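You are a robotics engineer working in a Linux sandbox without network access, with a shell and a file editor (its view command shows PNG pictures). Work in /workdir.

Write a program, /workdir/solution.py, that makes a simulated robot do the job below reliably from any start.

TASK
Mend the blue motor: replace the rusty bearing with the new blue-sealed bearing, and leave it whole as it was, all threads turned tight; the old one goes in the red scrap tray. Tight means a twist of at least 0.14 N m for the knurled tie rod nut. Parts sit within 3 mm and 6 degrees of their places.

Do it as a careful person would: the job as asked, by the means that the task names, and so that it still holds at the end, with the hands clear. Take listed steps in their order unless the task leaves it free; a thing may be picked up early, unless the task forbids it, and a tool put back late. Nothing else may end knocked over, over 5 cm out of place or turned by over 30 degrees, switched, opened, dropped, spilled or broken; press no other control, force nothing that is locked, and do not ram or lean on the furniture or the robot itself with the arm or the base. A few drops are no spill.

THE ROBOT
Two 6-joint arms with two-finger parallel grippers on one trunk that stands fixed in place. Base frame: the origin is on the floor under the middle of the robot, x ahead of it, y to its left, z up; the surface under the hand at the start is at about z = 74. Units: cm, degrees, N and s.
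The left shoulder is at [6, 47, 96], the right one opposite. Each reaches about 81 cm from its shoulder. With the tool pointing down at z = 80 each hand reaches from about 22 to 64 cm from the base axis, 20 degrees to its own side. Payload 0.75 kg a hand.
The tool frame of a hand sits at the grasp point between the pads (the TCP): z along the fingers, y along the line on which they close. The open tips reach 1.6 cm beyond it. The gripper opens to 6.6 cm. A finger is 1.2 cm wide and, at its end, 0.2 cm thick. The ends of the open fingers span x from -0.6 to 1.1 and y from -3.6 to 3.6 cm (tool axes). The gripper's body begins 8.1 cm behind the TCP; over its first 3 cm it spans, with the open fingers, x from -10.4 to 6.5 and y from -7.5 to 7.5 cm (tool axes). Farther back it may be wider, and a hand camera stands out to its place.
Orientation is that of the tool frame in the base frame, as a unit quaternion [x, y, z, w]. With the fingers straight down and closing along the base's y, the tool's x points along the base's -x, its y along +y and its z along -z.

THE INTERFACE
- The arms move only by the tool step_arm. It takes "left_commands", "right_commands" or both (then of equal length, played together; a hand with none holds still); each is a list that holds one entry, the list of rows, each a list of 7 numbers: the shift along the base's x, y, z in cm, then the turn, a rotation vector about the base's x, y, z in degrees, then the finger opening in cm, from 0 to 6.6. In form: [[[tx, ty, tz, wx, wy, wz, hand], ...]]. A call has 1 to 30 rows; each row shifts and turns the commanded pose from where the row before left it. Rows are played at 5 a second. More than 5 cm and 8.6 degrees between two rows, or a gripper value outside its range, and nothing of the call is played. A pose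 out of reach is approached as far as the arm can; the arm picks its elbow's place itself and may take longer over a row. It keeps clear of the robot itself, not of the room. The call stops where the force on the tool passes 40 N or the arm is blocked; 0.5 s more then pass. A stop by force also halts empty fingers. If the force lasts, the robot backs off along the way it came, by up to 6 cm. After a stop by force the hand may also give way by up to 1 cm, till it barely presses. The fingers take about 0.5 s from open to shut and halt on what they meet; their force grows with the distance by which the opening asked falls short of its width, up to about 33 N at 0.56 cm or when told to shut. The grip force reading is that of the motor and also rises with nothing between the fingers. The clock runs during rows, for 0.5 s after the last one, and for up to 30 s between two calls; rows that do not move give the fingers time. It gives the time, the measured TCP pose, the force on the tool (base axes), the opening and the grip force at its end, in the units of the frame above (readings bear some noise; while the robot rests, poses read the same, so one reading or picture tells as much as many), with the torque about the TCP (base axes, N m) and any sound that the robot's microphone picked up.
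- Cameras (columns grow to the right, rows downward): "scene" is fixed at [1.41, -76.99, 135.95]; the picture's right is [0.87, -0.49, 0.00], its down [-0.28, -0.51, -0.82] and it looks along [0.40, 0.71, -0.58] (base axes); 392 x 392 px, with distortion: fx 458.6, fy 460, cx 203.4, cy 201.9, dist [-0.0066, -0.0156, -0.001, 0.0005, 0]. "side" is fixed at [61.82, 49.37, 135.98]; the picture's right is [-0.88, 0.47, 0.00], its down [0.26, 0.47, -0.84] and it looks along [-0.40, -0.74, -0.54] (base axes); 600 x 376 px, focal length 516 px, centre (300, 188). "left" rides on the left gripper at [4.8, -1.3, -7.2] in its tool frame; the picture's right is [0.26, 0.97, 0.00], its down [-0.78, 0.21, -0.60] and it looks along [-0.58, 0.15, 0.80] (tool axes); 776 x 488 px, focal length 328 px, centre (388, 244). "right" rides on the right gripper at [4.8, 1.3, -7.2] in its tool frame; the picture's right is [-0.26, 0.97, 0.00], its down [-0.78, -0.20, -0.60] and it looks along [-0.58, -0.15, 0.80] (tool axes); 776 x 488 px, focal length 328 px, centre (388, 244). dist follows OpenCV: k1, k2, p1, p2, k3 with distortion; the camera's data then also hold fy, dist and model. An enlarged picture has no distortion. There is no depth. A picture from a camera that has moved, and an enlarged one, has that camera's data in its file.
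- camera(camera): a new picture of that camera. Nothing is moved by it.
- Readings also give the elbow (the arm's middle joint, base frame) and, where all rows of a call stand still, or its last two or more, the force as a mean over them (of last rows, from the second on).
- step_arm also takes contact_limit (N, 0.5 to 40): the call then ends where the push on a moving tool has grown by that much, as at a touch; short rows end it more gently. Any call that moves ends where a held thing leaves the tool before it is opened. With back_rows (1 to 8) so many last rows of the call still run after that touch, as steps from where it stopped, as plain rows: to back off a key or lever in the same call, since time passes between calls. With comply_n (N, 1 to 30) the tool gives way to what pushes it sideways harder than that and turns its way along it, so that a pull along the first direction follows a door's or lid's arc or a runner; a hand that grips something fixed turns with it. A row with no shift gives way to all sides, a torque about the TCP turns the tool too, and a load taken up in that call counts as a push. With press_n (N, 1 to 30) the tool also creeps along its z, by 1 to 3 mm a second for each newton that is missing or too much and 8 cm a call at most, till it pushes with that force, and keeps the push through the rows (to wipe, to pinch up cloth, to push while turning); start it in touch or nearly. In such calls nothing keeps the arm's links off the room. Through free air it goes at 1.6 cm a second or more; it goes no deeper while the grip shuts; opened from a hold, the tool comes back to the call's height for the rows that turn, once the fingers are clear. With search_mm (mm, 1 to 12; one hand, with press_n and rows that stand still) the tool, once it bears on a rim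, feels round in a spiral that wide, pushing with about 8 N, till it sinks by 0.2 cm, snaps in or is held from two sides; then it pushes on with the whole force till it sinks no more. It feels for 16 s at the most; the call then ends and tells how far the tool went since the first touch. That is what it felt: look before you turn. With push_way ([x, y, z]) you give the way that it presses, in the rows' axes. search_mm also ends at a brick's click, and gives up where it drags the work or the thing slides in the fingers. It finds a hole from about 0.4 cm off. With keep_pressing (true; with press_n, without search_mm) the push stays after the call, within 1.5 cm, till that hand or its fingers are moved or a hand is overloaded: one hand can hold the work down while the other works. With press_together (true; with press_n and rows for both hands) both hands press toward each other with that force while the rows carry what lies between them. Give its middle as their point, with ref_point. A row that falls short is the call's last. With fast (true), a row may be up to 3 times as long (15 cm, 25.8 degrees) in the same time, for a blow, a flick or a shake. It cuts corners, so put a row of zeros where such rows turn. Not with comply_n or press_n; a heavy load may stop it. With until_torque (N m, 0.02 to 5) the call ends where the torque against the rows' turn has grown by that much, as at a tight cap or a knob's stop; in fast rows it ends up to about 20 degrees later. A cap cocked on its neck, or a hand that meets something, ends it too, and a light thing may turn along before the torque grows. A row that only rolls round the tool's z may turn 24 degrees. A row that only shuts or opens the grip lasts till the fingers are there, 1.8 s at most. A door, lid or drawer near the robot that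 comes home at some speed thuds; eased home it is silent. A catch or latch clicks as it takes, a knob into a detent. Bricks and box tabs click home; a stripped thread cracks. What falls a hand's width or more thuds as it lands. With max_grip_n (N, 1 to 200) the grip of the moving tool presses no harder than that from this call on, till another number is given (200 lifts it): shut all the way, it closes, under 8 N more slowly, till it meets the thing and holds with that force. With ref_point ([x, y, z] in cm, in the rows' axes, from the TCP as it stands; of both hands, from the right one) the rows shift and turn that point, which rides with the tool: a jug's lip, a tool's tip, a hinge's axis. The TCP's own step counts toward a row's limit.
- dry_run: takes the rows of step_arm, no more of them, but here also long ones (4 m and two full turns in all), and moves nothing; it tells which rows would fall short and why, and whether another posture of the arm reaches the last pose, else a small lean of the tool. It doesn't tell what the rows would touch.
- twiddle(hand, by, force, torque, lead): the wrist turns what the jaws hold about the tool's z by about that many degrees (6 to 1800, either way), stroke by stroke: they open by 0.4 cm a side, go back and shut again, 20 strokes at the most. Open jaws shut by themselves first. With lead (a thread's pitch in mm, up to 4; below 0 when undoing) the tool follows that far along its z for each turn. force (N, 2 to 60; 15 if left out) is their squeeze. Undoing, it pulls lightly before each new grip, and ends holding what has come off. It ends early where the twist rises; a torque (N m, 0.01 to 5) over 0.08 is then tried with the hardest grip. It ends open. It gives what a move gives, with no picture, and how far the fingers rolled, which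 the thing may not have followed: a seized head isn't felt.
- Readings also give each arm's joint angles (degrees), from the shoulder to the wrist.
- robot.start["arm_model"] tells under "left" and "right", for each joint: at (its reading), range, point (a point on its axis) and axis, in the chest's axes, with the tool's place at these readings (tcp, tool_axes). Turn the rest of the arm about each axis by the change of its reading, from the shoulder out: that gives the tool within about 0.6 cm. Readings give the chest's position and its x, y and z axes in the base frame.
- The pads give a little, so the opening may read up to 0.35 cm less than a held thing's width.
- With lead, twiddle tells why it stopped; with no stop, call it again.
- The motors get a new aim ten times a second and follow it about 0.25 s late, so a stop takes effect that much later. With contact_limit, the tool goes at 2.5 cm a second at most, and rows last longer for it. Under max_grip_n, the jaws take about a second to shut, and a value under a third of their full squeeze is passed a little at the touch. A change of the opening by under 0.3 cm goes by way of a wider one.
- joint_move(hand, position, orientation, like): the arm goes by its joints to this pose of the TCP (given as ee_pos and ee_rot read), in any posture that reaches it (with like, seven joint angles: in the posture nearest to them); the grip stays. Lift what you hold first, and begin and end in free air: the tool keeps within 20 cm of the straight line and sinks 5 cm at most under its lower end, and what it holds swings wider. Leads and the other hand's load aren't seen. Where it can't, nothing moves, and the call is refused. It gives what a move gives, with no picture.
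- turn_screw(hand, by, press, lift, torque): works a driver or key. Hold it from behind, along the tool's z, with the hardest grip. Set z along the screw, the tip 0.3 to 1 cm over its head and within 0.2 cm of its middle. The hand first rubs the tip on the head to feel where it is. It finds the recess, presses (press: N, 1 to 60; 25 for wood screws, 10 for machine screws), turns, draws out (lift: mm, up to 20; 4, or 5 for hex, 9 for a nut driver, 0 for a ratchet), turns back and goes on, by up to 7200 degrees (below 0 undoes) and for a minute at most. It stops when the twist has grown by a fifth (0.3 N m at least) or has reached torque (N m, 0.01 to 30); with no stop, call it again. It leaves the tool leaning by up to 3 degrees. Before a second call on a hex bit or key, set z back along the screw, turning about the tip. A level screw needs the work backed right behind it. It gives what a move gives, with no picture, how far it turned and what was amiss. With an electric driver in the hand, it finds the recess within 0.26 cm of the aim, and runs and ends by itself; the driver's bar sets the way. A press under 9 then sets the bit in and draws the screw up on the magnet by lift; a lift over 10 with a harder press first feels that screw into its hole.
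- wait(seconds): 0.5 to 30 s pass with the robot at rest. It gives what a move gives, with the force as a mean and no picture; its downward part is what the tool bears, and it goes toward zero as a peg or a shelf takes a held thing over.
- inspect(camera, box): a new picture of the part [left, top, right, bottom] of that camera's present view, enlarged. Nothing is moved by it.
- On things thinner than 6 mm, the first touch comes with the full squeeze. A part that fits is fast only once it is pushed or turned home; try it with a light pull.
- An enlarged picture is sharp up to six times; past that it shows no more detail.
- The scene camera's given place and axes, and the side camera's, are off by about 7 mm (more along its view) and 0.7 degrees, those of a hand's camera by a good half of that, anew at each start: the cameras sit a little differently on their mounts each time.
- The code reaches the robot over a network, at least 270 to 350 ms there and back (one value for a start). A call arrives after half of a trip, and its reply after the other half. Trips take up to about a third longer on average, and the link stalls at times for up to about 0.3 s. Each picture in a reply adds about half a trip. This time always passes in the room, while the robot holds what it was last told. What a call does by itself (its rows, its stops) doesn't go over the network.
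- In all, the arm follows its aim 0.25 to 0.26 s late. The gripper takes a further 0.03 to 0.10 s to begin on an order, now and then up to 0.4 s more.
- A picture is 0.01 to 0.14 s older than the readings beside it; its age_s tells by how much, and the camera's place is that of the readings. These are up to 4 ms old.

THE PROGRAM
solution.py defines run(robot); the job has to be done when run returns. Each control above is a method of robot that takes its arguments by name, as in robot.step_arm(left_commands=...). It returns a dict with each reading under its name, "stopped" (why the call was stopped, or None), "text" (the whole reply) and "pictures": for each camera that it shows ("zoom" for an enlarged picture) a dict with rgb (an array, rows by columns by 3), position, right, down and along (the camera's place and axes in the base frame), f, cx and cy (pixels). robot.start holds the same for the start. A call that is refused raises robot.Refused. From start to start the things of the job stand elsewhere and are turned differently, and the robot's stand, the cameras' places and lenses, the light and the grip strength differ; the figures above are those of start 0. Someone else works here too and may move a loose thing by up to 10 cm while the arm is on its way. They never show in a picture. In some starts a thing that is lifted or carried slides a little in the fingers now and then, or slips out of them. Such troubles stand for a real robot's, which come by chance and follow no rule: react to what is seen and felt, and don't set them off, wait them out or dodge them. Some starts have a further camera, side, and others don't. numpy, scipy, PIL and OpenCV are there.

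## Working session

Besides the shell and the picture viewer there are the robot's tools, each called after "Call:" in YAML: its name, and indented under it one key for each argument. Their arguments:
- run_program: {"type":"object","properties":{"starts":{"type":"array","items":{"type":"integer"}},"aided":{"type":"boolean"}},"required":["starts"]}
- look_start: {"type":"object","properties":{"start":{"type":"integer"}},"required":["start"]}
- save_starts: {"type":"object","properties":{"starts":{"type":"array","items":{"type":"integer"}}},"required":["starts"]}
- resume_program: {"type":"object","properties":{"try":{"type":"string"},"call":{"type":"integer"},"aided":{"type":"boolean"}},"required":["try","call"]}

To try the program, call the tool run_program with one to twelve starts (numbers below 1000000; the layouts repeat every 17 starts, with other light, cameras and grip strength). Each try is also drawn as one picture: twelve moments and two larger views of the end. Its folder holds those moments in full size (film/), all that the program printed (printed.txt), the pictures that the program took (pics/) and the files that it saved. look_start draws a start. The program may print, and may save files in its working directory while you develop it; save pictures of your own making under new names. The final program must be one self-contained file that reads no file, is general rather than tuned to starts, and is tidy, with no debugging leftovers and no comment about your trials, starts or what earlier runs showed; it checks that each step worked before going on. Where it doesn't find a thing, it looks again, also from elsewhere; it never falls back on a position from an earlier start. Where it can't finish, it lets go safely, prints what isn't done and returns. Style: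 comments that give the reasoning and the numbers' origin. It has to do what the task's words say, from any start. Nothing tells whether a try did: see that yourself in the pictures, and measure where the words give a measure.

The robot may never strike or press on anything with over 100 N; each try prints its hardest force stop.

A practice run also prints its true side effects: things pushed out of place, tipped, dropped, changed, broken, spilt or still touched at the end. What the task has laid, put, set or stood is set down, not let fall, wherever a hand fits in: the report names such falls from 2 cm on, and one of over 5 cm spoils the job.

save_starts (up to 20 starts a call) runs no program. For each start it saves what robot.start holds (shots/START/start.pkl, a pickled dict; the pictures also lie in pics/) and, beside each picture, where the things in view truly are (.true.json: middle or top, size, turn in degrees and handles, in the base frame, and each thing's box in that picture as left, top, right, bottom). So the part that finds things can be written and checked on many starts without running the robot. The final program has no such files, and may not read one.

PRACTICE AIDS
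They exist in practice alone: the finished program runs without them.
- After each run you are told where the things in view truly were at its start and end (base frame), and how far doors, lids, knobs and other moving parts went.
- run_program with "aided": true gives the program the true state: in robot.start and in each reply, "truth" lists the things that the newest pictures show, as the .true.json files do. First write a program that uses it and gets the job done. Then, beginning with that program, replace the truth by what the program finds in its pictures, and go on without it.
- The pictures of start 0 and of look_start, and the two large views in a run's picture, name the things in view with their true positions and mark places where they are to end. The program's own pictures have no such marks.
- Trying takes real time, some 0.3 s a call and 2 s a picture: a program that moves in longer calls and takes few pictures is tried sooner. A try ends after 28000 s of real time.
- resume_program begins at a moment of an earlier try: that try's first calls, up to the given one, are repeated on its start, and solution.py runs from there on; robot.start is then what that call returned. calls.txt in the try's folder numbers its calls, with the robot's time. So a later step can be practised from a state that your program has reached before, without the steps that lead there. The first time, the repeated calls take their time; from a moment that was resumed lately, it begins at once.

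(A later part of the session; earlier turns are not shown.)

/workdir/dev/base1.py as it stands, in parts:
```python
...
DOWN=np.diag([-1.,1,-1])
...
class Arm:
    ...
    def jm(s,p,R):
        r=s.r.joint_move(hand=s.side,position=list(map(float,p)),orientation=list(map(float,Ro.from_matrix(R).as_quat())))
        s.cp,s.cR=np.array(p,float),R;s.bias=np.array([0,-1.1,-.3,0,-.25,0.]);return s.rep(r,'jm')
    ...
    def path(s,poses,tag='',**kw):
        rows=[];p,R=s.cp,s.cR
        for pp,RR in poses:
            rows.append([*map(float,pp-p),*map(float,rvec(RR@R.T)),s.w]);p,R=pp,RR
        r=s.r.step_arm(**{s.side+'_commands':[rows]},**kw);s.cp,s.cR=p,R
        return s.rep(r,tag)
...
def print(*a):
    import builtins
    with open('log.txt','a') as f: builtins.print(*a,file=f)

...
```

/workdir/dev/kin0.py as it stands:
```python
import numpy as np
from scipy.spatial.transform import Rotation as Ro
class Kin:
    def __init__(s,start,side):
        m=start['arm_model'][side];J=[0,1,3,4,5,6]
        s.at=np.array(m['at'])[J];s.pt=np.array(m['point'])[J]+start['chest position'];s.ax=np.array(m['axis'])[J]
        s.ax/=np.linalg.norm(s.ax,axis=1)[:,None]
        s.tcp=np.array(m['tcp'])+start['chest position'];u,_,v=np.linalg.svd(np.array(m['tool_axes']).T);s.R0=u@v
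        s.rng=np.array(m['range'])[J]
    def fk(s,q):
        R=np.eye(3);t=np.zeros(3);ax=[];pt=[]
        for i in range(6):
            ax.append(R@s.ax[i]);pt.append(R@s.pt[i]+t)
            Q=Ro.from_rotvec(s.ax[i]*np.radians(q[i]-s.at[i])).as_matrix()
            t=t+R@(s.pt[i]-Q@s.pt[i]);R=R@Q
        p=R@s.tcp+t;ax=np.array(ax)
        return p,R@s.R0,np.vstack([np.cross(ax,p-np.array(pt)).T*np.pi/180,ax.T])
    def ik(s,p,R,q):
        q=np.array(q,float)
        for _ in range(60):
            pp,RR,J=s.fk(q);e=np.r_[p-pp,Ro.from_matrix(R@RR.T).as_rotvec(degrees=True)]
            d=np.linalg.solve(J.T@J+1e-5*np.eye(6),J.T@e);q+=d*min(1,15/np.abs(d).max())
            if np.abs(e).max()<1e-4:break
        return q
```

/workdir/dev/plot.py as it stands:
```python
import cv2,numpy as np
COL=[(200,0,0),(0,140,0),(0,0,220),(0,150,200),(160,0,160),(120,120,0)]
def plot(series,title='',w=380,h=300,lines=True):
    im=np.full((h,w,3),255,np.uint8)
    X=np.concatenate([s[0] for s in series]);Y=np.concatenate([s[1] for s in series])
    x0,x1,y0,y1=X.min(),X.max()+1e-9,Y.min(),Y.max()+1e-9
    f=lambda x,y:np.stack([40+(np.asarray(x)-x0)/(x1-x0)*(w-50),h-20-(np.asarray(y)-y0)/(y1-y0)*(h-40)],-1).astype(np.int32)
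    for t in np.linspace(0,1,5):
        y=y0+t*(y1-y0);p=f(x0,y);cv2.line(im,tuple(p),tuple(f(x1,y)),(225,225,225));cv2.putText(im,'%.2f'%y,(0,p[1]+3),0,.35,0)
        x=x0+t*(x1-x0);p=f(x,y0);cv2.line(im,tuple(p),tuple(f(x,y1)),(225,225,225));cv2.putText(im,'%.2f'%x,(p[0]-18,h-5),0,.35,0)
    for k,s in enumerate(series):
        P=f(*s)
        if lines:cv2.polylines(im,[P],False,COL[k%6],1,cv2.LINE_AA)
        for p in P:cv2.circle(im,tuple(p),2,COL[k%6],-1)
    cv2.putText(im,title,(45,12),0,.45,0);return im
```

Call:
run_program:
  starts: [2,4,5]
  aided: true

```text
start 2: the program ran to its end; ended at 408 s after 175 calls; force stops 0; side effects: none; picture: runs/015_start2/film.png
truly, at the start (base frame, cm): blue-sealed bearing middle [38.3, 0.1, 74.5], turned 3.0 degrees; end shield middle [37.0, 15.0, 85.0], turned -90.0 degrees; knurled tie rod nut middle [37.0, 19.5, 85.6], turned -90.0 degrees; knurled tie rod nut middle [37.0, 10.5, 85.6], turned -90.0 degrees; cream fan middle [37.0, 15.0, 88.3], turned -90.0 degrees; blue fan cowl middle [37.0, 15.0, 87.5], turned -90.0 degrees; scrap top [33.8, -16.3, 74.4], turned -65.0 degrees; red scrap tray middle [33.8, -16.3, 75.5], turned -65.0 degrees
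truly, at the end (base frame, cm): blue-sealed bearing middle [38.3, 0.1, 74.5], turned 3.0 degrees; end shield middle [37.0, 15.0, 85.0], turned -90.0 degrees; knurled tie rod nut middle [37.0, 19.5, 85.6], turned -90.0 degrees; knurled tie rod nut middle [37.0, 10.5, 85.6], turned -90.0 degrees; cream fan middle [37.0, 15.0, 88.3], turned -90.0 degrees; blue fan cowl middle [37.0, 15.0, 87.5], turned -90.0 degrees; scrap top [33.8, -16.3, 74.4], turned -65.0 degrees; red scrap tray middle [33.8, -16.3, 75.5], turned -65.0 degrees

start 4: the program ran to its end; ended at 395 s after 168 calls; force stops 0; side effects: none; picture: runs/015_start4/film.png
truly, at the start (base frame, cm): blue-sealed bearing middle [36.7, -2.2, 74.5], turned -157.0 degrees; cream fan middle [47.0, 10.0, 88.3], turned -90.0 degrees; blue fan cowl middle [47.0, 10.0, 87.5], turned -90.0 degrees; scrap top [50.3, -20.9, 74.4], turned -116.0 degrees; red scrap tray middle [50.3, -20.9, 75.5], turned -116.0 degrees
truly, at the end (base frame, cm): blue-sealed bearing middle [36.7, -2.2, 74.5], turned -157.0 degrees; cream fan middle [47.0, 10.0, 88.3], turned -90.0 degrees; blue fan cowl middle [47.0, 10.0, 87.5], turned -90.0 degrees; scrap top [50.3, -20.9, 74.4], turned -116.0 degrees; red scrap tray middle [50.3, -20.9, 75.5], turned -116.0 degrees

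start 5: the program ran to its end; ended at 350 s after 147 calls; force stops 0; side effects: none; picture: runs/015_start5/film.png
truly, at the start (base frame, cm): blue-sealed bearing middle [30.8, -3.1, 74.5], turned 103.0 degrees; end shield middle [37.0, 10.0, 85.0], turned -90.0 degrees; knurled tie rod nut middle [37.0, 14.5, 85.6], turned -90.0 degrees; knurled tie rod nut middle [37.0, 5.5, 85.6], turned -90.0 degrees; cream fan middle [37.0, 10.0, 88.3], turned -90.0 degrees; blue fan cowl middle [37.0, 10.0, 87.5], turned -90.0 degrees; scrap top [33.7, -24.9, 74.4], turned -69.0 degrees; red scrap tray middle [33.7, -24.9, 75.5], turned -69.0 degrees; leaflet middle [65.5, -3.4, 87.3], turned -80.0 degrees
truly, at the end (base frame, cm): blue-sealed bearing middle [30.8, -3.1, 74.5], turned 103.0 degrees; end shield middle [37.0, 10.0, 85.0], turned -90.0 degrees; knurled tie rod nut middle [37.0, 5.5, 85.6], turned -90.0 degrees; cream fan middle [37.0, 10.0, 88.3], turned -90.0 degrees; blue fan cowl middle [37.0, 10.0, 87.5], turned -90.0 degrees; scrap top [33.7, -24.9, 74.4], turned -69.0 degrees; red scrap tray middle [33.7, -24.9, 75.5], turned -69.0 degrees
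```

```bash
cd /workdir && cat > dev/fr1.py <<'EOF'
import pickle,numpy as np,sys
sys.path.insert(0,'dev')
from plot import *
np.set_printoptions(suppress=True,precision=3,linewidth=200)
for st in (2,4,5):
  D,S=pickle.load(open(f'runs/015_start{st}/fr.pkl','rb'))
  for side in('left','right'):
    d=[x for x in D if x['side']==side]
    dq=np.array([x['qc']-x['q'] for x in d]);mv=np.array([x['q']-x['q0'] for x in d]);J=np.array([x['J'] for x in d])
    F=np.array([np.r_[x['r'].get(side+'_mean force',x['r'][side+'_force']),x['r'][side+'_ft_torque']] for x in d])
    Jm=J.copy();Jm[:,:3]*=180/np.pi/100
    tau=np.einsum('nij,ni->nj',Jm,F);lev=Jm[:,2,:]
    print(st,side,len(d))
    for j in range(6):
        ok=np.abs(mv[:,j])>.3;s=np.sign(mv[ok,j])
        A=np.c_[np.ones(ok.sum()),lev[ok,j],s]
        c=np.linalg.lstsq(A,dq[ok,j],rcond=1e-3)[0];r=dq[ok,j]-A@c
        A2=np.c_[A,s*np.abs(lev[ok,j])]
        c2=np.linalg.lstsq(A2,dq[ok,j],rcond=1e-3)[0];r2=dq[ok,j]-A2@c2
        B=np.c_[np.ones(len(d)),lev[:,j],tau[:,j]]
        k=np.linalg.lstsq(B,dq[:,j],rcond=1e-4)[0];r3=dq[:,j]-B@k
        print(' j',j,ok.sum(),c,'sd %.3f'%r.std(),c2,'sd %.3f'%r2.std(),'| tau fit',k,'sd %.3f'%r3.std(),'lev',lev[:,j].min().round(2),lev[:,j].max().round(2))
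EOF
python3 dev/fr1.py
```

```text
2 left 44
 j 0 37 [0.086 0.    0.147] sd 0.100 [0.086 0.    0.147 0.   ] sd 0.100 | tau fit [ 0.069  0.    -0.895] sd 0.137 lev -0.0 -0.0
 j 1 34 [-0.015  2.431  0.756] sd 0.253 [0.055 2.586 0.191 1.257] sd 0.219 | tau fit [ 0.132  2.629 -0.413] sd 0.628 lev -0.58 -0.25
 j 2 35 [0.026 1.046 0.269] sd 0.347 [ 0.05   1.148  0.583 -1.121] sd 0.344 | tau fit [ 0.044  1.309 -0.121] sd 0.402 lev -0.34 -0.19
 j 3 39 [0.055 0.    0.172] sd 0.140 [0.055 0.    0.172 0.   ] sd 0.140 | tau fit [ 0.039 29.358 -1.233] sd 0.139 lev -0.0 0.0
 j 4 34 [-0.053  6.757  0.062] sd 0.243 [-0.054  6.724  0.057  0.624] sd 0.243 | tau fit [-0.049  8.558 -0.011] sd 0.238 lev -0.04 0.01
 j 5 41 [ 0.134 -0.     0.226] sd 0.233 [ 0.134 -0.     0.226  0.   ] sd 0.233 | tau fit [ 0.116 -0.    -3.065] sd 0.301 lev -0.0 0.0
2 right 52
 j 0 46 [0.013 0.    0.092] sd 0.118 [0.013 0.    0.092 0.   ] sd 0.118 | tau fit [ 0.021  0.    -0.577] sd 0.133 lev 0.0 0.0
 j 1 39 [0.563 3.43  0.738] sd 0.201 [0.482 3.282 0.113 1.413] sd 0.151 | tau fit [ 0.359  2.707 -0.413] sd 0.652 lev -0.58 -0.26
 j 2 46 [-2.24  -6.367  0.202] sd 0.289 [-2.323 -6.582  1.493 -4.402] sd 0.272 | tau fit [-1.829 -4.96  -0.1  ] sd 0.288 lev -0.35 -0.26
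 j 3 48 [0.003 0.001 0.191] sd 0.152 [0.003 0.001 0.191 0.001] sd 0.152 | tau fit [-0.003 15.734 -1.661] sd 0.158 lev -0.0 0.0
 j 4 44 [-0.132  9.438  0.106] sd 0.194 [-0.132  9.135  0.099  0.768] sd 0.194 | tau fit [-0.131  9.683 -0.007] sd 0.231 lev -0.05 0.01
 j 5 47 [ 0.033 -0.     0.198] sd 0.214 [ 0.033 -0.     0.198  0.   ] sd 0.214 | tau fit [ 0.012 -0.    -2.249] sd 0.273 lev -0.0 0.0
4 left 44
 j 0 40 [0.058 0.    0.134] sd 0.104 [0.058 0.    0.134 0.   ] sd 0.104 | tau fit [ 0.054  0.    -0.587] sd 0.154 lev -0.0 -0.0
 j 1 32 [-0.692  0.406  0.719] sd 0.211 [-0.662  0.468 -0.048  1.783] sd 0.168 | tau fit [-0.714  0.154 -0.315] sd 0.650 lev -0.56 -0.28
 j 2 37 [0.997 6.179 0.341] sd 0.330 [ 0.97   6.088  0.448 -0.387] sd 0.329 | tau fit [ 1.102  6.549 -0.172] sd 0.308 lev -0.34 -0.18
 j 3 36 [0.042 0.    0.171] sd 0.143 [0.042 0.    0.171 0.   ] sd 0.143 | tau fit [ 0.065 33.095 -0.858] sd 0.146 lev -0.0 0.0
 j 4 38 [0.101 1.874 0.178] sd 0.209 [ 0.102  2.124  0.184 -0.805] sd 0.209 | tau fit [0.086 7.647 0.006] sd 0.253 lev -0.04 0.01
 j 5 38 [ 0.014 -0.     0.145] sd 0.202 [ 0.014 -0.     0.145  0.   ] sd 0.202 | tau fit [ 0.013 -0.    -1.542] sd 0.231 lev -0.0 0.0
4 right 48
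 j 0 42 [0.064 0.    0.139] sd 0.095 [0.064 0.    0.139 0.   ] sd 0.095 | tau fit [ 0.058  0.    -0.856] sd 0.137 lev 0.0 0.0
 j 1 37 [-0.064  2.181  0.748] sd 0.174 [0.078 2.503 0.094 1.506] sd 0.155 | tau fit [ 0.053  2.149 -0.447] sd 0.615 lev -0.49 -0.29
 j 2 39 [-0.485 -0.282  0.31 ] sd 0.205 [-0.563 -0.448  2.462 -7.516] sd 0.196 | tau fit [ 2.199  9.198 -0.152] sd 0.208 lev -0.3 -0.27
 j 3 40 [0.044 0.    0.158] sd 0.156 [0.044 0.    0.158 0.   ] sd 0.156 | tau fit [ 0.04  15.083 -1.32 ] sd 0.164 lev -0.0 0.0
 j 4 42 [-0.112 12.432  0.121] sd 0.181 [-0.114 11.067  0.096  4.825] sd 0.180 | tau fit [-0.181 24.744 -0.038] sd 0.200 lev -0.0 0.02
 j 5 41 [0.    0.    0.164] sd 0.154 [0.    0.    0.164 0.   ] sd 0.154 | tau fit [ 0.016  0.    -4.146] sd 0.189 lev -0.0 0.0
5 left 44
 j 0 36 [0.142 0.    0.157] sd 0.142 [0.142 0.    0.157 0.   ] sd 0.142 | tau fit [ 0.125  0.    -0.927] sd 0.175 lev -0.0 -0.0
 j 1 33 [-0.647  0.152  0.777] sd 0.223 [-0.453  0.584 -0.186  2.23 ] sd 0.161 | tau fit [-0.413  0.519 -0.176] sd 0.746 lev -0.53 -0.29
 j 2 38 [ 2.323 11.794  0.396] sd 0.321 [ 2.382 11.983 -0.167  2.059] sd 0.317 | tau fit [ 2.428 12.195 -0.192] sd 0.293 lev -0.3 -0.22
 j 3 41 [-0.013  0.     0.173] sd 0.142 [-0.013  0.     0.173  0.   ] sd 0.142 | tau fit [-0.008 33.696 -0.933] sd 0.158 lev -0.0 0.0
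 j 4 41 [  0.31  -13.478   0.236] sd 0.276 [  0.314  -3.159   0.365 -30.293] sd 0.263 | tau fit [0.209 9.871 0.039] sd 0.332 lev -0.01 0.02
 j 5 42 [0.224 0.    0.192] sd 0.227 [0.224 0.    0.192 0.   ] sd 0.227 | tau fit [ 0.23  -0.    -0.551] sd 0.292 lev -0.0 0.0
5 right 36
 j 0 32 [0.007 0.    0.165] sd 0.094 [0.007 0.    0.165 0.   ] sd 0.094 | tau fit [ 0.006  0.    -0.93 ] sd 0.149 lev 0.0 0.0
 j 1 33 [0.138 2.437 0.657] sd 0.216 [ 0.129  2.444 -0.156  2.167] sd 0.141 | tau fit [ 0.116  2.098 -0.525] sd 0.532 lev -0.52 -0.26
 j 2 32 [-1.526 -3.64   0.296] sd 0.212 [-1.441 -3.292  1.393 -3.899] sd 0.209 | tau fit [ 0.431  3.349 -0.174] sd 0.186 lev -0.3 -0.26
 j 3 33 [0.073 0.    0.184] sd 0.117 [0.073 0.    0.184 0.   ] sd 0.117 | tau fit [ 0.073 41.936 -0.759] sd 0.128 lev -0.0 0.0
 j 4 31 [-0.082 20.397  0.139] sd 0.185 [-0.078 20.843  0.153 -2.736] sd 0.185 | tau fit [-0.176 39.455 -0.013] sd 0.200 lev -0.01 0.01
 j 5 35 [0.06  0.    0.158] sd 0.197 [0.06  0.    0.158 0.   ] sd 0.197 | tau fit [ 0.066 -0.    -3.204] sd 0.235 lev -0.0 0.0
```

```bash
cd /workdir && cat > dev/fr2.py <<'EOF'
import pickle,numpy as np,sys
np.set_printoptions(suppress=True,precision=2,linewidth=200,floatmode='fixed',sign=' ')
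D,S=pickle.load(open(f'runs/015_start2/fr.pkl','rb'))
side='left'
for i,x in enumerate([x for x in D if x['side']==side]):
    J=x['J'].copy();J[:3]*=180/np.pi/100
    F=np.r_[x['r'].get(side+'_mean force',x['r'][side+'_force']),x['r'][side+'_ft_torque']]
    mv=x['q']-x['q0']
    if i%4==0:print(x['q'],x['r'][side+'_ee_pos'],x['q']-np.array(x['r'][side+'_joint angles'])[[0,1,3,4,5,6]])
    print('  ',''.join('+' if m>.2 else '-' if m<-.2 else '0' for m in mv),x['qc']-x['q'],'tau',J.T@F)
EOF
python3 dev/fr2.py
```

```text
[ 52.45  22.40  77.95   0.64  81.66  21.20] [33.71, 10.58, 96.11] [ 0.05 -0.10  0.05 -0.06 -0.04 -0.00]
   -+++-- [-0.25 -0.41 -0.05  0.37  0.08 -0.53] tau [ 0.10 -1.07 -0.89  0.01 -0.01  0.00]
   +---++ [ 0.27 -1.80 -0.86 -0.22  0.01  0.47] tau [-0.09  1.63  0.53  0.01 -0.48 -0.02]
   +-0+0- [ 0.01 -1.58 -0.76  0.19  0.06 -0.35] tau [-0.12  0.75 -1.00 -0.14 -1.07  0.01]
   -++--+ [-0.23 -0.21 -0.13 -0.18  0.00  0.23] tau [ 0.15 -1.30 -1.08  0.14 -0.06  0.00]
[ 18.44   5.75 128.24  -0.93  44.44 -60.23] [35.53, 37.37, 84.45] [-0.06  0.05  0.04  0.17 -0.06 -0.13]
   ------ [-0.04 -1.29 -0.15 -0.12 -0.57 -0.02] tau [ 0.12  1.15  0.56  0.10 -0.01  0.03]
   ++++++ [ 0.11 -0.05  0.09  0.24  0.11  0.08] tau [-0.09 -0.84 -0.87 -0.04 -0.30 -0.00]
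   0-00+0 [ 0.02 -1.18  0.08  0.14 -0.23 -0.01] tau [ 0.02  0.33 -1.44 -0.06 -1.19 -0.03]
   -+---- [-0.06 -0.20 -0.43 -0.24 -0.59  0.20] tau [ 0.08  0.50  2.02  0.09  1.12  0.01]
[ 30.83  21.51  77.88  -0.78  81.61 -24.64] [45.46, 23.75, 96.86] [ 0.03  0.01 -0.02  0.02  0.01  0.06]
   -0--+- [-0.16 -1.77 -1.06 -0.24  0.27 -0.40] tau [-0.03  1.75  0.74  0.08 -0.40  0.04]
   ++++-+ [ 0.29 -0.08 -0.48  0.24  0.15  0.33] tau [-0.08 -1.11 -1.05 -0.15 -0.09 -0.03]
   ++000- [-0.03 -0.34 -0.50  0.36 -0.04 -0.44] tau [-0.06  0.09  1.35 -0.09  0.87  0.00]
   ----++ [-0.05 -1.81 -0.78 -0.24  0.25  0.15] tau [-0.05  1.24 -0.07  0.05 -0.71 -0.00]
[ 49.55  26.43  73.34   0.77  82.48 -55.82] [36.59, 10.69, 95.16] [-0.05 -0.07  0.04  0.07  0.08 -0.02]
   ++++-- [ 0.16 -0.35  0.04  0.19 -0.32 -0.22] tau [-0.09 -1.30 -1.01 -0.08  0.03  0.02]
   ----++ [ 0.03 -1.85 -0.89 -0.15  0.15  0.44] tau [ 0.13  1.92  0.92  0.13 -0.37  0.00]
   0+00-- [ 0.11 -0.01 -0.85 -0.19  0.39 -0.03] tau [-0.05 -1.38 -1.29  0.04 -0.21  0.03]
   +-++-+ [ 0.19 -1.88 -0.19  0.21  0.04  0.11] tau [-0.19 -0.03 -2.28 -0.16 -1.89  0.02]
[ 18.53  -7.98 130.78  -0.86  57.41 -27.56] [31.56, 38.68, 90.31] [-0.07  0.02 -0.02  0.04  0.01 -0.06]
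   ++---- [ 0.27 -0.04 -0.88 -0.16 -0.06  0.10] tau [-0.00  0.40  1.77  0.08  0.87  0.05]
   --++++ [-0.04 -1.04  0.18  0.19 -0.11  0.21] tau [ 0.05 -0.07 -1.94 -0.05 -1.40 -0.02]
   -0+-00 [ 0.19 -0.90 -0.12 -0.05  0.04  0.36] tau [-0.11 -0.23 -1.70  0.00 -0.77  0.04]
   ++-+-- [ 0.17 -0.22 -0.82  0.34 -0.03 -0.17] tau [-0.03  0.50  2.17 -0.18  1.28 -0.06]
[ 45.53  37.30  51.82   0.69  86.14   1.01] [44.06, 7.88, 96.81] [ 0.03 -0.00  0.02 -0.01 -0.06  0.01]
   ++-+++ [ 0.28 -0.06 -1.32  0.32  0.41  0.44] tau [-0.21  0.78  2.42 -0.17  1.96 -0.02]
   --+--- [ 0.01 -2.05 -0.37 -0.12 -0.05 -0.16] tau [-0.02 -0.80 -3.54  0.04 -2.95  0.01]
   00-+0+ [ 0.02 -1.97 -0.29  0.20 -0.12  0.16] tau [-0.09  0.59 -0.59 -0.05 -0.86 -0.01]
   +++-+- [ 0.22 -0.41 -0.17  0.05  0.14  0.15] tau [-0.05 -1.72 -1.28  0.03 -0.38 -0.01]
[46.63 36.51 56.82  0.55 83.26 -1.62] [42.79, 7.76, 94.88] [ 0.03  0.01 -0.08 -0.05  0.06 -0.02]
   +-++0- [ 0.20 -2.45  0.36  0.45 -0.42  0.06] tau [-0.12  0.00 -2.68 -0.09 -2.53  0.03]
   -+--++ [-0.15 -0.32 -0.96  0.25  0.30 -0.14] tau [ 0.01  1.40  3.29  0.01  2.29 -0.03]
   +--++0 [ 0.12 -2.01 -0.49  0.43 -0.10 -0.01] tau [-0.11  0.07 -2.37 -0.12 -2.29 -0.00]
   -++--- [-0.07 -0.24 -0.36 -0.14  0.18  0.02] tau [ 0.03 -1.61 -1.18  0.05 -0.15  0.02]
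[15.29 14.83 98.92 -1.09 66.83 -7.05] [45.35, 36.59, 91.42] [-0.01  0.03 -0.08 -0.09  0.13 -0.05]
   +0+--+ [ 0.26 -1.87  0.32  0.09 -0.18  0.48] tau [-0.11  0.02 -2.47 -0.04 -1.65  0.01]
   -+-++- [-0.17 -0.66 -0.33  0.27 -0.19 -0.42] tau [ 0.23  0.61  2.52 -0.01  1.30 -0.04]
   +0+0-+ [ 0.17 -0.64  0.05  0.17  0.10  0.35] tau [-0.13 -0.87 -1.43 -0.07 -0.49 -0.03]
   ------ [ 0.02 -2.01 -0.34 -0.08 -0.13 -0.03] tau [ 0.15  1.37  0.40  0.12 -0.23  0.05]
[57.03 39.29 50.75  0.93 79.42 -1.79] [36.9, -1.23, 95.79] [ 0.03 -0.01  0.05  0.03  0.02 -0.09]
   ++0+0- [ 0.22 -1.00  0.43  0.07 -0.62  0.24] tau [-0.10  0.00  1.01 -0.09  1.12 -0.01]
   ----++ [-0.05 -2.59  0.08 -0.16 -0.53  0.48] tau [ 0.26  1.39 -0.16  0.11 -0.96 -0.02]
   0-++-- [ 0.06 -2.27  0.56  0.22 -0.29 -0.05] tau [-0.02 -0.40 -2.60 -0.05 -2.42  0.04]
   ++---+ [ 0.49 -1.06  0.31 -0.39 -0.81  0.97] tau [-0.16  1.37  3.29  0.04  2.64  0.01]
[  7.60   8.08 121.23  -0.78  52.70  24.36] [38.37, 42.89, 85.9] [ 0.00  0.08  0.03  0.02  0.00 -0.14]
   +-+-+- [ 0.40 -1.54  0.41 -0.20 -0.04 -0.06] tau [-0.15  0.18 -2.11 -0.00 -1.55  0.05]
   -+-+-+ [ 0.10 -0.46 -0.40 -0.02 -0.18  0.52] tau [ 0.17  0.29  1.95 -0.06  1.05 -0.08]
   +0+--- [ 0.15 -0.48  0.12  0.15  0.04  0.12] tau [-0.14 -0.79 -0.95  0.04 -0.27  0.06]
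   ---+++ [-0.09 -1.67 -0.29 -0.08 -0.11  0.67] tau [ 0.23  1.58  0.91 -0.02 -0.21 -0.08]
[ 42.56  34.97  61.66   0.85  85.46  42.89] [43.48, 12.18, 93.74] [-0.04 -0.03  0.06  0.05 -0.04 -0.01]
   ++++-+ [ 0.37 -0.39 -0.18  0.18  0.12  0.65] tau [ 0.07 -1.47 -1.12 -0.04 -0.13 -0.02]
   ----+- [ 0.01 -2.09 -0.70 -0.19  0.03 -0.20] tau [-0.06  1.31 -0.34  0.05 -1.08  0.02]
   +-00-- [ 0.36 -1.83 -0.61 -0.02  0.12  0.13] tau [-0.14  0.26 -1.61 -0.10 -1.67 -0.00]
   -+++++ [-0.11 -0.51  0.25  0.29 -0.31  0.25] tau [-0.06 -1.04 -0.89 -0.13 -0.30 -0.04]
```

```bash
cd /workdir && cat runs/007_start2/solution.py; ls runs/007_start2 runs/006_start2 runs/005_start2; head -c 3500 runs/007_start2/printed.txt
```

```text
import sys; sys.path.insert(0,'/workdir/dev')
from base1 import *
def run(robot):
    a=Arm(robot,'left');b=Arm(robot,'right')
    b.cmd((30,-25,100))
    c=np.array([38,22,97.])
    a.cmd((38,22,104),DOWN);a.cmd(c)
    D=np.array([.1,.2,-.2,.25,.25,.1])
    q0=a.K.ik(c,DOWN,a.q);out=[]
    seq=list(range(1,10))+list(range(8,-10,-1))+list(range(-8,10))
    for k in seq:
        a.path([a.K.fk(q0+D*k)[:2]])
        out.append(np.r_[D*k,a.q-q0,np.array(a.last['left_joint angles'])[[0,1,3,4,5,6]]-q0,a.last['left_force'],a.last['left_ft_torque']])
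    np.save('hyst.npy',out)
runs/005_start2:
calls.txt
film
film.png
log.pkl
pics
printed.txt
solution.py

runs/006_start2:
calls.txt
film
film.png
log.txt
pics
printed.txt
solution.py

runs/007_start2:
calls.txt
film
film.png
hyst.npy
log.txt
pics
printed.txt
solution.py
```

```bash
cd /workdir && python3 -c "
import numpy as np
np.set_printoptions(suppress=True,precision=2,linewidth=200,floatmode='fixed',sign=' ')
h=np.load('runs/007_start2/hyst.npy')
for r in h[:30]: print(r[:6],r[:6]-r[6:12])
"
cat > solution.py <<'EOF'
import sys; sys.path.insert(0,'/workdir/dev')
from base1 import *
np.set_printoptions(suppress=True,precision=2,linewidth=200,floatmode='fixed',sign=' ')
def run(robot):
    a=Arm(robot,'left');b=Arm(robot,'right')
    b.jm([28,-32,104],DOWN)
    c=np.array([38,22,97.])
    a.jm(c,DOWN)
    qc=a.K.ik(c,DOWN,a.q)
    def mv(dq,fr,tag):
        nonlocal qc
        a.path([a.K.fk(qc+dq*f)[:2] for f in fr],tag=' go');qc=qc+dq
        print(tag,dq,qc-a.q,np.array(a.last.get('left_mean force',a.last['left_force'])))
    for j,s in((5,.07),(0,.03)):
        e=np.zeros(6);e[j]=1
        for k in range(12):mv(e*s,[1],'tiny')
    for fr in([1],[1,1,1,1],[.25,.5,.7,.85,.95,1,1,1,1],[.125,.25,.375,.5,.625,.75,.875,1,1,1,1]):
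        print(fr)
        for k in range(6):mv(np.array([1.6,2.8,2.4,2,2,3])*(-1)**(k+1)*(1+.1*(k//2)),fr,'big')
    for k in range(4):mv(np.zeros(6),[1]*8,'still')
EOF
```

```text
[ 0.10  0.20 -0.20  0.25  0.25  0.10] [ 0.25  0.83 -0.61 -0.03  0.24  0.32]
[ 0.20  0.40 -0.40  0.50  0.50  0.20] [ 0.32  0.90 -0.68 -0.16  0.20  0.36]
[ 0.30  0.60 -0.60  0.75  0.75  0.30] [ 0.10  0.97 -0.96 -0.06  0.48  0.18]
[ 0.40  0.80 -0.80  1.00  1.00  0.40] [ 0.23  0.83 -0.99 -0.04  0.06  0.48]
[ 0.50  1.00 -1.00  1.25  1.25  0.50] [ 0.34  0.97 -1.10 -0.28  0.22  0.59]
[ 0.60  1.20 -1.20  1.50  1.50  0.60] [ 0.26  0.76 -0.97  0.02  0.07  0.49]
[ 0.70  1.40 -1.40  1.75  1.75  0.70] [ 0.29  0.74 -1.13 -0.21  0.29  0.30]
[ 0.80  1.60 -1.60  2.00  2.00  0.80] [ 0.14  0.91 -1.29  0.03  0.53  0.15]
[ 0.90  1.80 -1.80  2.25  2.25  0.90] [ 0.25  0.78 -1.05 -0.08  0.22  0.32]
[ 0.80  1.60 -1.60  2.00  2.00  0.80] [ 0.14  0.55 -0.82 -0.33 -0.02  0.22]
[ 0.70  1.40 -1.40  1.75  1.75  0.70] [ 0.04  0.42 -0.72 -0.38  0.19  0.08]
[ 0.60  1.20 -1.20  1.50  1.50  0.60] [ 0.04  0.13 -0.41 -0.47 -0.06 -0.07]
[ 0.50  1.00 -1.00  1.25  1.25  0.50] [ 0.11 -0.02 -0.24 -0.56 -0.17  0.08]
[ 0.40  0.80 -0.80  1.00  1.00  0.40] [-0.03 -0.24 -0.13 -0.51 -0.10 -0.13]
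[ 0.30  0.60 -0.60  0.75  0.75  0.30] [ 0.14 -0.45  0.07 -0.49 -0.39 -0.02]
[ 0.20  0.40 -0.40  0.50  0.50  0.20] [ 0.13 -0.56 -0.04 -0.59 -0.26  0.40]
[ 0.10  0.20 -0.20  0.25  0.25  0.10] [ 0.18 -0.46 -0.13 -0.62 -0.24  0.28]
[ 0.00  0.00 -0.00  0.00  0.00  0.00] [ 0.14 -0.52 -0.20 -0.32 -0.05  0.22]
[-0.10 -0.20  0.20 -0.25 -0.25 -0.10] [ 0.05 -0.51 -0.12 -0.45 -0.05  0.21]
[-0.20 -0.40  0.40 -0.50 -0.50 -0.20] [ 0.13 -0.65 -0.02 -0.70 -0.26  0.17]
[-0.30 -0.60  0.60 -0.75 -0.75 -0.30] [ 0.03 -0.65  0.04 -0.32 -0.17  0.04]
[-0.40 -0.80  0.80 -1.00 -1.00 -0.40] [-0.11 -0.81  0.30 -0.34 -0.41 -0.05]
[-0.50 -1.00  1.00 -1.25 -1.25 -0.50] [ 0.09 -0.66  0.07 -0.46 -0.23  0.00]
[-0.60 -1.20  1.20 -1.50 -1.50 -0.60] [ 0.08 -0.66  0.17 -0.59 -0.23  0.30]
[-0.70 -1.40  1.40 -1.75 -1.75 -0.70] [ 0.03 -0.53 -0.16 -0.29  0.04  0.33]
[-0.80 -1.60  1.60 -2.00 -2.00 -0.80] [-0.02 -0.54 -0.09 -0.57 -0.12  0.28]
[-0.90 -1.80  1.80 -2.25 -2.25 -0.90] [ 0.19 -0.50 -0.02 -0.78 -0.21  0.37]
[-0.80 -1.60  1.60 -2.00 -2.00 -0.80] [ 0.29 -0.26 -0.28 -0.36  0.08  0.42]
[-0.70 -1.40  1.40 -1.75 -1.75 -0.70] [ 0.36 -0.01 -0.51 -0.11 -0.27  0.51]
[-0.60 -1.20  1.20 -1.50 -1.50 -0.60] [ 0.14  0.20 -0.66  0.14 -0.09  0.29]
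```

Call:
run_program:
  starts: [2]
  aided: true

```text
start 2: the program crashed; ended at 34 s after 31 calls; force stops 0; side effects: none; picture: runs/016_start2/film.png
truly, at the start (base frame, cm): blue-sealed bearing middle [38.3, 0.1, 74.5], turned 3.0 degrees; end shield middle [37.0, 15.0, 85.0], turned -90.0 degrees; knurled tie rod nut middle [37.0, 19.5, 85.6], turned -90.0 degrees; knurled tie rod nut middle [37.0, 10.5, 85.6], turned -90.0 degrees; cream fan middle [37.0, 15.0, 88.3], turned -90.0 degrees; blue fan cowl middle [37.0, 15.0, 87.5], turned -90.0 degrees; scrap top [33.8, -16.3, 74.4], turned -65.0 degrees; red scrap tray middle [33.8, -16.3, 75.5], turned -65.0 degrees
truly, at the end (base frame, cm): blue-sealed bearing middle [38.3, 0.1, 74.5], turned 3.0 degrees; end shield middle [37.0, 15.0, 85.0], turned -90.0 degrees; knurled tie rod nut middle [37.0, 19.5, 85.6], turned -90.0 degrees; knurled tie rod nut middle [37.0, 10.5, 85.6], turned -90.0 degrees; cream fan middle [37.0, 15.0, 88.3], turned -90.0 degrees; blue fan cowl middle [37.0, 15.0, 87.5], turned -90.0 degrees; scrap top [33.8, -16.3, 74.4], turned -65.0 degrees; red scrap tray middle [33.8, -16.3, 75.5], turned -65.0 degrees
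Traceback (most recent call last):
  File "solution.py", line 19, in run
    for k in range(6):mv(np.array([1.6,2.8,2.4,2,2,3])*(-1)**(k+1)*(1+.1*(k//2)),fr,'big')
                      ~~^^^^^^^^^^^^^^^^^^^^^^^^^^^^^^^^^^^^^^^^^^^^^^^^^^^^^^^^^^^^^^^^^^
  File "solution.py", line 12, in mv
    a.path([a.K.fk(qc+dq*f)[:2] for f in fr],tag=' go');qc=qc+dq
    ~~~~~~^^^^^^^^^^^^^^^^^^^^^^^^^^^^^^^^^^^^^^^^^^^^^
  File "/workdir/dev/base1.py", line 76, in path
    r=s.r.step_arm(**{s.side+'_commands':[rows]},**kw);s.cp,s.cR=p,R
Refused: row 1 steps farther than a row can; nothing moved
```

```bash
cd /workdir && cat runs/016_start2/log.txt | cut -c1-150
```

```text
jm t2.2 p [ 28.00 -31.90 103.51] c-m [ 0.00 -0.10  0.49] dq [-0.12 -1.08  0.02 -0.08 -0.28 -0.11] F [4.6, 3.0, 2.1] 0.0 w 6.59 0.0  
jm t3.7 p [ 37.89  22.02  96.88] c-m [ 0.11 -0.02  0.12] dq [-0.10 -0.18  0.02  0.06 -0.32 -0.23] F [1.1, 0.1, 3.4] 0.01 w 6.58 0.0  
tiny [ 0.00  0.00  0.00  0.00  0.00  0.07] [-0.13 -0.38 -0.02  0.13  0.01 -0.10] [ 1.90  0.00  3.70]
tiny [ 0.00  0.00  0.00  0.00  0.00  0.07] [-0.10 -0.43 -0.01  0.06 -0.04  0.03] [ 0.70 -1.10  2.10]
tiny [ 0.00  0.00  0.00  0.00  0.00  0.07] [-0.09 -0.41 -0.07  0.06  0.00  0.10] [ 0.70 -0.40  2.30]
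tiny [ 0.00  0.00  0.00  0.00  0.00  0.07] [-0.06 -0.31 -0.30  0.06  0.13  0.20] [ 0.00  0.40  1.50]
tiny [ 0.00  0.00  0.00  0.00  0.00  0.07] [-0.07 -0.30 -0.35  0.06  0.17 -0.08] [-1.20  0.60  0.70]
tiny [ 0.00  0.00  0.00  0.00  0.00  0.07] [-0.10 -0.34 -0.31  0.15  0.10 -0.07] [-1.80  0.80  0.40]
tiny [ 0.00  0.00  0.00  0.00  0.00  0.07] [-0.10 -0.35 -0.32  0.15  0.12  0.00] [-1.10 -0.20  0.60]
tiny [ 0.00  0.00  0.00  0.00  0.00  0.07] [-0.10 -0.33 -0.37  0.15  0.15  0.08] [-0.80  0.50  1.00]
tiny [ 0.00  0.00  0.00  0.00  0.00  0.07] [-0.11 -0.35 -0.30  0.15  0.10  0.13] [-0.90  0.10  1.10]
tiny [ 0.00  0.00  0.00  0.00  0.00  0.07] [-0.10 -0.35 -0.32  0.15  0.12  0.21] [-0.50  0.00  0.90]
tiny [ 0.00  0.00  0.00  0.00  0.00  0.07] [-0.08 -0.40 -0.29  0.08  0.05  0.33] [-1.10  0.50 -0.40]
tiny [ 0.00  0.00  0.00  0.00  0.00  0.07] [-0.04 -0.37 -0.34  0.00 -0.03  0.22] [-2.60  1.40 -0.20]
tiny [ 0.03  0.00  0.00  0.00  0.00  0.00] [-0.01 -0.37 -0.35  0.00 -0.01  0.22] [-0.50  1.30 -0.50]
tiny [ 0.03  0.00  0.00  0.00  0.00  0.00] [ 0.03 -0.36 -0.37  0.00 -0.01  0.23] [-2.60  1.50 -1.20]
tiny [ 0.03  0.00  0.00  0.00  0.00  0.00] [ 0.05 -0.37 -0.35  0.00 -0.01  0.22] [-3.50  2.00 -0.80]
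tiny [ 0.03  0.00  0.00  0.00  0.00  0.00] [ 0.08 -0.37 -0.35  0.00 -0.01  0.22] [-2.50  2.10 -0.70]
tiny [ 0.03  0.00  0.00  0.00  0.00  0.00] [ 0.11 -0.38 -0.36  0.00  0.01 -0.01] [-1.90  2.70  0.00]
tiny [ 0.03  0.00  0.00  0.00  0.00  0.00] [ 0.14 -0.38 -0.36  0.00  0.01 -0.01] [-2.00  1.30 -0.90]
tiny [ 0.03  0.00  0.00  0.00  0.00  0.00] [ 0.11 -0.43 -0.29  0.09 -0.09 -0.08] [-2.00  1.80 -0.50]
tiny [ 0.03  0.00  0.00  0.00  0.00  0.00] [ 0.17 -0.52 -0.24  0.02 -0.13 -0.04] [-1.40  2.50  0.00]
tiny [ 0.03  0.00  0.00  0.00  0.00  0.00] [ 0.20 -0.52 -0.24  0.02 -0.13 -0.04] [-1.40  1.50  0.20]
tiny [ 0.03  0.00  0.00  0.00  0.00  0.00] [ 0.23 -0.52 -0.24  0.02 -0.13 -0.04] [-2.00  1.30 -0.10]
tiny [ 0.03  0.00  0.00  0.00  0.00  0.00] [ 0.14 -0.51 -0.28  0.02 -0.11 -0.16] [-1.30  0.80  1.30]
tiny [ 0.03  0.00  0.00  0.00  0.00  0.00] [ 0.17 -0.51 -0.28  0.02 -0.11  0.07] [-2.10  2.30  0.90]
[1]
big [-1.60 -2.80 -2.40 -2.00 -2.00 -3.00] [-0.29 -1.61 -0.66  0.01 -0.38 -0.54] [ 0.80 -0.40 -3.00]
big [ 1.60  2.80  2.40  2.00  2.00  3.00] [ 0.24 -0.18  0.19  0.39  0.28  0.51] [-0.10 -0.50  2.00]
big [-1.76 -3.08 -2.64 -2.20 -2.20 -3.30] [ 0.09 -1.73 -0.21 -0.18 -0.75 -0.04] [ 0.50 -1.30 -3.70]
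big [ 1.76  3.08  2.64  2.20  2.20  3.30] [-0.00 -0.30  0.53  0.42 -0.27  0.15] [ 0.40 -0.20  1.50]
```

```bash
cd /workdir && python3 dev/cal2.py 2>&1 | cut -c1-200; cat runs/003_start2/solution.py | head -40; cat runs/004_start2/solution.py | head -40; cat dev/cal3.py dev/cal4.py dev/cal5.py | head -120
```

```text
[ 33.  15. 104.] [37.93 14.82 89.29  1.57 -2.42 -0.63] corr [37.3  14.45 89.11] 0.56 [-0.5, -0.6, 2.7
[ 33.  15. 104.] [37.93 14.83 89.29  1.77 -2.41 -0.67] corr [37.31 14.41 89.11] 0.57 [0.8, 0.5, 3.2
[ 33.  15. 100.] [37.78 14.7  89.35  1.78 -2.35 -0.85] corr [37.33 14.42 89.18] 0.59 [2.0, -0.1, 3.7
[ 37.  15. 100.] [37.67 14.75 89.22  1.93 -1.49 -0.85] corr [37.4  14.4  89.21] 0.53 [-6.6, 6.2, -3.6
[37. 15. 96.] [37.5  14.66 89.27  1.85 -1.57 -1.18] corr [37.32 14.44 89.27] 0.51 [0.6, -1.3, 2.5
[37. 15. 96.] [37.07 14.65 89.29  1.94 -1.58 -1.25] corr [36.9  14.42 89.31] 0.55 [-6.0, 4.7, -1.9
[37. 15. 96.] [36.76 14.95 89.31  2.02 -1.51 -1.  ] corr [36.6  14.71 89.33] 0.64 [-6.0, 5.5, -2.8
[ 37.  15. 100.] [37.92 15.05 89.24  1.71 -1.67 -0.82] corr [37.63 14.76 89.22] 0.50 [0.4, -0.7, -2.7
[ 37.  15. 100.] [37.92 15.5  89.2   1.74 -1.39 -0.68] corr [37.67 15.2  89.18] 0.54 [-0.7, 1.4, -3.2
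[ 37.  15. 100.] [37.61 14.76 89.24  1.94 -1.51 -0.84] corr [37.36 14.43 89.24] 0.52 [4.1, -4.2, -0.3
[ 37.2  15.  100. ] [37.61 14.77 89.23  1.8  -1.51 -0.94] corr [37.36 14.46 89.23] 0.52 [-1.5, 2.0, -3.6
[ 37.4  15.  100. ] [37.64 14.78 89.23  1.82 -1.53 -0.9 ] corr [37.38 14.46 89.23] 0.51 [-3.1, 3.4, -3.4
[ 37.6  15.  100. ] [37.65 14.74 89.21  2.01 -1.45 -0.96] corr [37.4  14.37 89.22] 0.51 [-5.1, 4.2, -3.2
[ 37.8  15.  100. ] [37.64 14.78 89.22  1.87 -1.41 -0.88] corr [37.38 14.43 89.23] 0.53 [-6.3, 5.7, -2.4
[ 38.  15. 100.] [37.66 14.79 89.19  1.93 -1.43 -0.87] corr [37.4  14.42 89.21] 0.54 [-6.1, 6.2, -2.8
[ 37.8  15.  100. ] [37.66 14.78 89.19  1.95 -1.44 -0.88] corr [37.4  14.41 89.21] 0.54 [0.4, -0.9, 0.3
[ 37.6  15.  100. ] [37.65 14.78 89.19  1.84 -1.43 -0.96] corr [37.39 14.43 89.21] 0.54 [3.3, -3.1, 2.5
[ 37.4  15.  100. ] [37.62 14.75 89.21  1.95 -1.35 -0.9 ] corr [37.39 14.39 89.23] 0.54 [3.8, -4.8, 1.5
[ 37.2  15.  100. ] [37.63 14.75 89.2   2.03 -1.49 -0.85] corr [37.37 14.38 89.22] 0.53 [6.2, -6.2, 0.4
[ 37.  15. 100.] [37.62 14.76 89.19  1.9  -1.54 -0.88] corr [37.36 14.43 89.2 ] 0.53 [8.7, -7.3, 1.1
[ 42.  10. 100.] [37.56 14.83 89.24  1.31 -1.48 -0.57] corr [37.25 14.54 89.25] 0.49 [-8.7, 9.3, -4.3
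[ 32.  20. 100.] [37.66 14.62 89.23  1.75 -2.41 -1.15] corr [37.33 14.41 89.17] 0.51 [5.7, -4.7, 1.8
[ 42.  20. 100.] [37.4  14.77 89.04  3.03 -0.51 -0.46] corr [37.35 14.16 89.37] 0.57 [-7.7, 5.0, -2.9
[ 32.  10. 100.] [37.85 14.69 89.53  2.01 -2.65 -0.8 ] corr [37.32 14.4  89.1 ] 0.61 [-3.9, 6.1, -1.4
import numpy as np, pickle
from scipy.spatial.transform import Rotation as Ro
DOWN=np.diag([-1.,1,-1])
def rz(a): return Ro.from_euler('z',a,degrees=True).as_matrix()
LOG=[]
class Arm:
    def __init__(s,robot,side):
        s.r=robot;s.side=side;s.up(robot.start);s.cp=s.p.copy();s.cR=s.R.copy();s.w=6.6
    def up(s,r):
        s.last=r
        s.p=np.array(r[s.side+'_ee_pos'],float);s.R=Ro.from_quat(r[s.side+'_ee_rot']).as_matrix()
    def cmd(s,p,R,w=None,step=2.5,hold=1,**kw):
        if w is not None:s.w=w
        d=np.array(p)-s.cp;rv=Ro.from_matrix(R@s.cR.T).as_rotvec(degrees=True)
        n=int(max(1,np.ceil(np.linalg.norm(d)/step),np.ceil(np.linalg.norm(rv)/8)))
        rows=[[*(d/n),*(rv/n),s.w]]*n+[[0,0,0,0,0,0,s.w]]*hold
        r=s.r.step_arm(**{s.side+'_commands':[[list(map(float,x)) for x in rows]]},**kw)
        s.up(r);s.cp=np.array(p,float);s.cR=R
        e=Ro.from_matrix(s.R@R.T).as_rotvec(degrees=True)
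        print('t%.1f'%r['clock'],'cmd',np.round(p,2),'err',np.round(s.p-p,2),np.round(e,1),'F',r[s.side+'_force'],r[s.side+'_ft_torque'],'w',r[s.side+'_gripper_width'],'q',r[s.side+'_joint angles'],r['stopped'])
        return r
    def pic(s):
        r=s.r.camera(camera=s.side)
        LOG.append(r)
def run(robot):
    a=Arm(robot,'left')
    print(robot.camera(camera='left')['text'])
    for p,yaw in [((33,15,104),0),((33,15,104),0),((33,15,100),0),((37,15,100),0),((37,15,96),0),((37,15,96),-45),((37,15,96),-90),((37,15,100),45),((37,15,100),90),((37,15,100),0),((37.2,15,100),0),((37.4,15,100),0),((37.6,15,100),0),((37.8,15,100),0),((38,15,100),0),((37.8,15,100),0),((37.6,15,100),0),((37.4,15,100),0),((37.2,15,100),0),((37,15,100),0),((42,10,100),0),((32,20,100),0),((42,20,100),0),((32,10,100),0)]:
        r=a.cmd(p,rz(yaw)@DOWN)
        a.pic()
    print(r['text'])
    pickle.dump(LOG,open('log.pkl','wb'))
import numpy as np, pickle, cv2
from scipy.spatial.transform import Rotation as Ro
np.set_printoptions(suppress=True,precision=2,linewidth=200)
DOWN=np.diag([-1.,1,-1])
def rz(a): return Ro.from_euler('z',a,degrees=True).as_matrix()
def rv(v): return Ro.from_rotvec(np.radians(v)).as_matrix()
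def rvec(R): return Ro.from_matrix(R).as_rotvec(degrees=True)
LOG=[]
class Arm:
    def __init__(s,robot,side):
        s.r=robot;s.side=side;s.up(robot.start);s.cp=s.p.copy();s.cR=s.R.copy();s.w=6.6
    def up(s,r):
        s.last=r
        s.p=np.array(r[s.side+'_ee_pos'],float);s.R=Ro.from_quat(r[s.side+'_ee_rot']).as_matrix()
    def rep(s,r,tag=''):
        s.up(r)
        extra=[l for l in r['text'].split('\n') if not l.startswith(('left','right','chest','clock'))]
        print(tag,'t%.1f'%r['clock'],'p',s.p,'err',s.p-s.cp,rvec(s.R@s.cR.T).round(1),'F',r[s.side+'_force'],r[s.side+'_ft_torque'],'w',r[s.side+'_gripper_width'],r[s.side+'_gripper_force'],r['stopped'],extra)
        LOG.append(dict(tag=tag,cp=s.cp.copy(),cR=s.cR.copy(),r=r))
        return r
    def cmd(s,p,R=None,w=None,step=2.5,hold=1,tag='',**kw):
        if w is not None:s.w=w
        if R is None:R=s.cR
        d=np.array(p)-s.cp;v=rvec(R@s.cR.T)
        n=int(max(1,np.ceil(np.linalg.norm(d)/step),np.ceil(np.linalg.norm(v)/8)))
        rows=[[*(d/n),*(v/n),s.w]]*n+[[0,0,0,0,0,0,s.w]]*hold
        r=s.r.step_arm(**{s.side+'_commands':[[list(map(float,x)) for x in rows]]},**kw)
        s.cp=np.array(p,float);s.cR=R
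        return s.rep(r,tag)
    def pic(s,box=None,cam=None,tag=''):
        cam=cam or s.side
        r=s.r.inspect(camera=cam,box=box) if box else s.r.camera(camera=cam)
        LOG.append(dict(tag=tag,pic=list(r['pictures'].values())[0],cam=cam,truth=r.get('truth'),last=s.last))
        return r
def dump(): pickle.dump(LOG,open('log.pkl','wb'))
def run(robot):
    a=Arm(robot,'left');b=Arm(robot,'right')
    a.cmd((32,30,90),DOWN)
    for w in [6.6,5,3,1.5,0.4,0]:
        a.cmd(a.cp,w=w,hold=4);a.pic([194,90,582,334],tag=f'w{w}')
import sys,pickle; sys.path.insert(0,'dev')
from kin0 import *
np.set_printoptions(suppress=True,precision=2,linewidth=200,floatmode='fixed',sign=' ')
st=pickle.load(open('shots/2/start.pkl','rb'));K=Kin(st,'left')
p,R,_=K.fk(K.at);print(p,st['left_ee_pos'],Ro.from_matrix(R).as_quat(),st['left_ee_rot'])
yaws=[0]*5+[-45,-90,45,90]+[0]*15
DOWN=np.diag([-1.,1,-1]);prev=K.at
for l,y in zip(open('runs/003_start2/printed.txt').read().split('\n')[1:],yaws):
    g=[np.array(x.split(']')[0].replace(',',' ').split(),float) for x in l.split('[')[1:]]
    q=g[5][[0,1,3,4,5,6]];Rc=Ro.from_euler('z',y,degrees=True).as_matrix()@DOWN
    qc=K.ik(g[0],Rc,q);qm=K.ik(g[0]+g[1],Ro.from_rotvec(g[2],degrees=True).as_matrix()@Rc,q)
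    J=K.fk(qm)[2].copy();J[:3]*=180/np.pi/100
    print('move',qm-prev,'cmd-meas',qc-qm,'tau',J.T@np.r_[g[3],g[4]]);prev=qm
import sys,pickle; sys.path.insert(0,'dev')
from vis0 import *
np.set_printoptions(suppress=True,precision=3,linewidth=200)
st=pickle.load(open('shots/2/start.pkl','rb'))
for side in ['left','right']:
  for s in range(4):
    st=pickle.load(open(f'shots/{s}/start.pkl','rb'))
    cam=Cam(st['pictures'][side]);R=Ro.from_quat(st[side+'_ee_rot']).as_matrix();p=np.array(st[side+'_ee_pos'])
    print(R.T@(cam.c-p),(cam.R@R).ravel())
st=pickle.load(open('shots/2/start.pkl','rb'));side='left'
cam=Cam(st['pictures'][side]);R=Ro.from_quat(st[side+'_ee_rot']).as_matrix();p=np.array(st[side+'_ee_pos'])
cam.c=R.T@(cam.c-p);cam.R=cam.R@R
uv=np.array([[264,141.5],[263.7,173],[479,196],[466.7,221.5]])
P=np.array([[.6,-3.29,1.6],[-.6,-3.29,1.6],[.6,3.29,1.6],[-.6,3.29,1.6]])
so=least_squares(lambda d:(cam.proj(P-d)-uv).ravel(),np.zeros(3));print(so.x,so.fun)
import sys,pickle; sys.path.insert(0,'dev')
from vis0 import *
np.set_printoptions(suppress=True,precision=3,linewidth=200)
L=[l for l in pickle.load(open('runs/004_start2/log.pkl','rb')) if 'pic' in l]
obs={0:[(141.5,103),(139.5,166),(570,211),(544,263)],2:[(267,135),(259,194),(462,184),(441,240)],3:[(318,147),(306,207),(415,172),(397,228)]}
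cams={}
for k in obs:
    cam=Cam(L[k]['pic']);st=L[k]['last'];R=Ro.from_quat(st['left_ee_rot']).as_matrix();p=np.array(st['left_ee_pos'])
    cam.c=R.T@(cam.c-p);cam.R=cam.R@R;cams[k]=(cam,st['left_gripper_width']);print(cam.c,cam.f,cam.cx,cam.cy)
def res(x):
    o=[]
    for k in obs:
        cam,w=cams[k];cam.c=np.array([4.85,-1.3,-7.27]);h=w/2+x[5]
        P=np.array([[x[0],-h,x[1]],[x[2],-h,x[3]],[x[0],h,x[1]],[x[2],h,x[3]]])-[0,x[4],0]
        o.append((cam.proj(P@rv(x[6:9]).T)-obs[k]).ravel())
    return np.r_[np.concatenate(o),x[6:9]]
so=least_squares(res,[.6,1.6,-.6,1.6,0,0,0,0,0]);print(so.x,so.fun)
```

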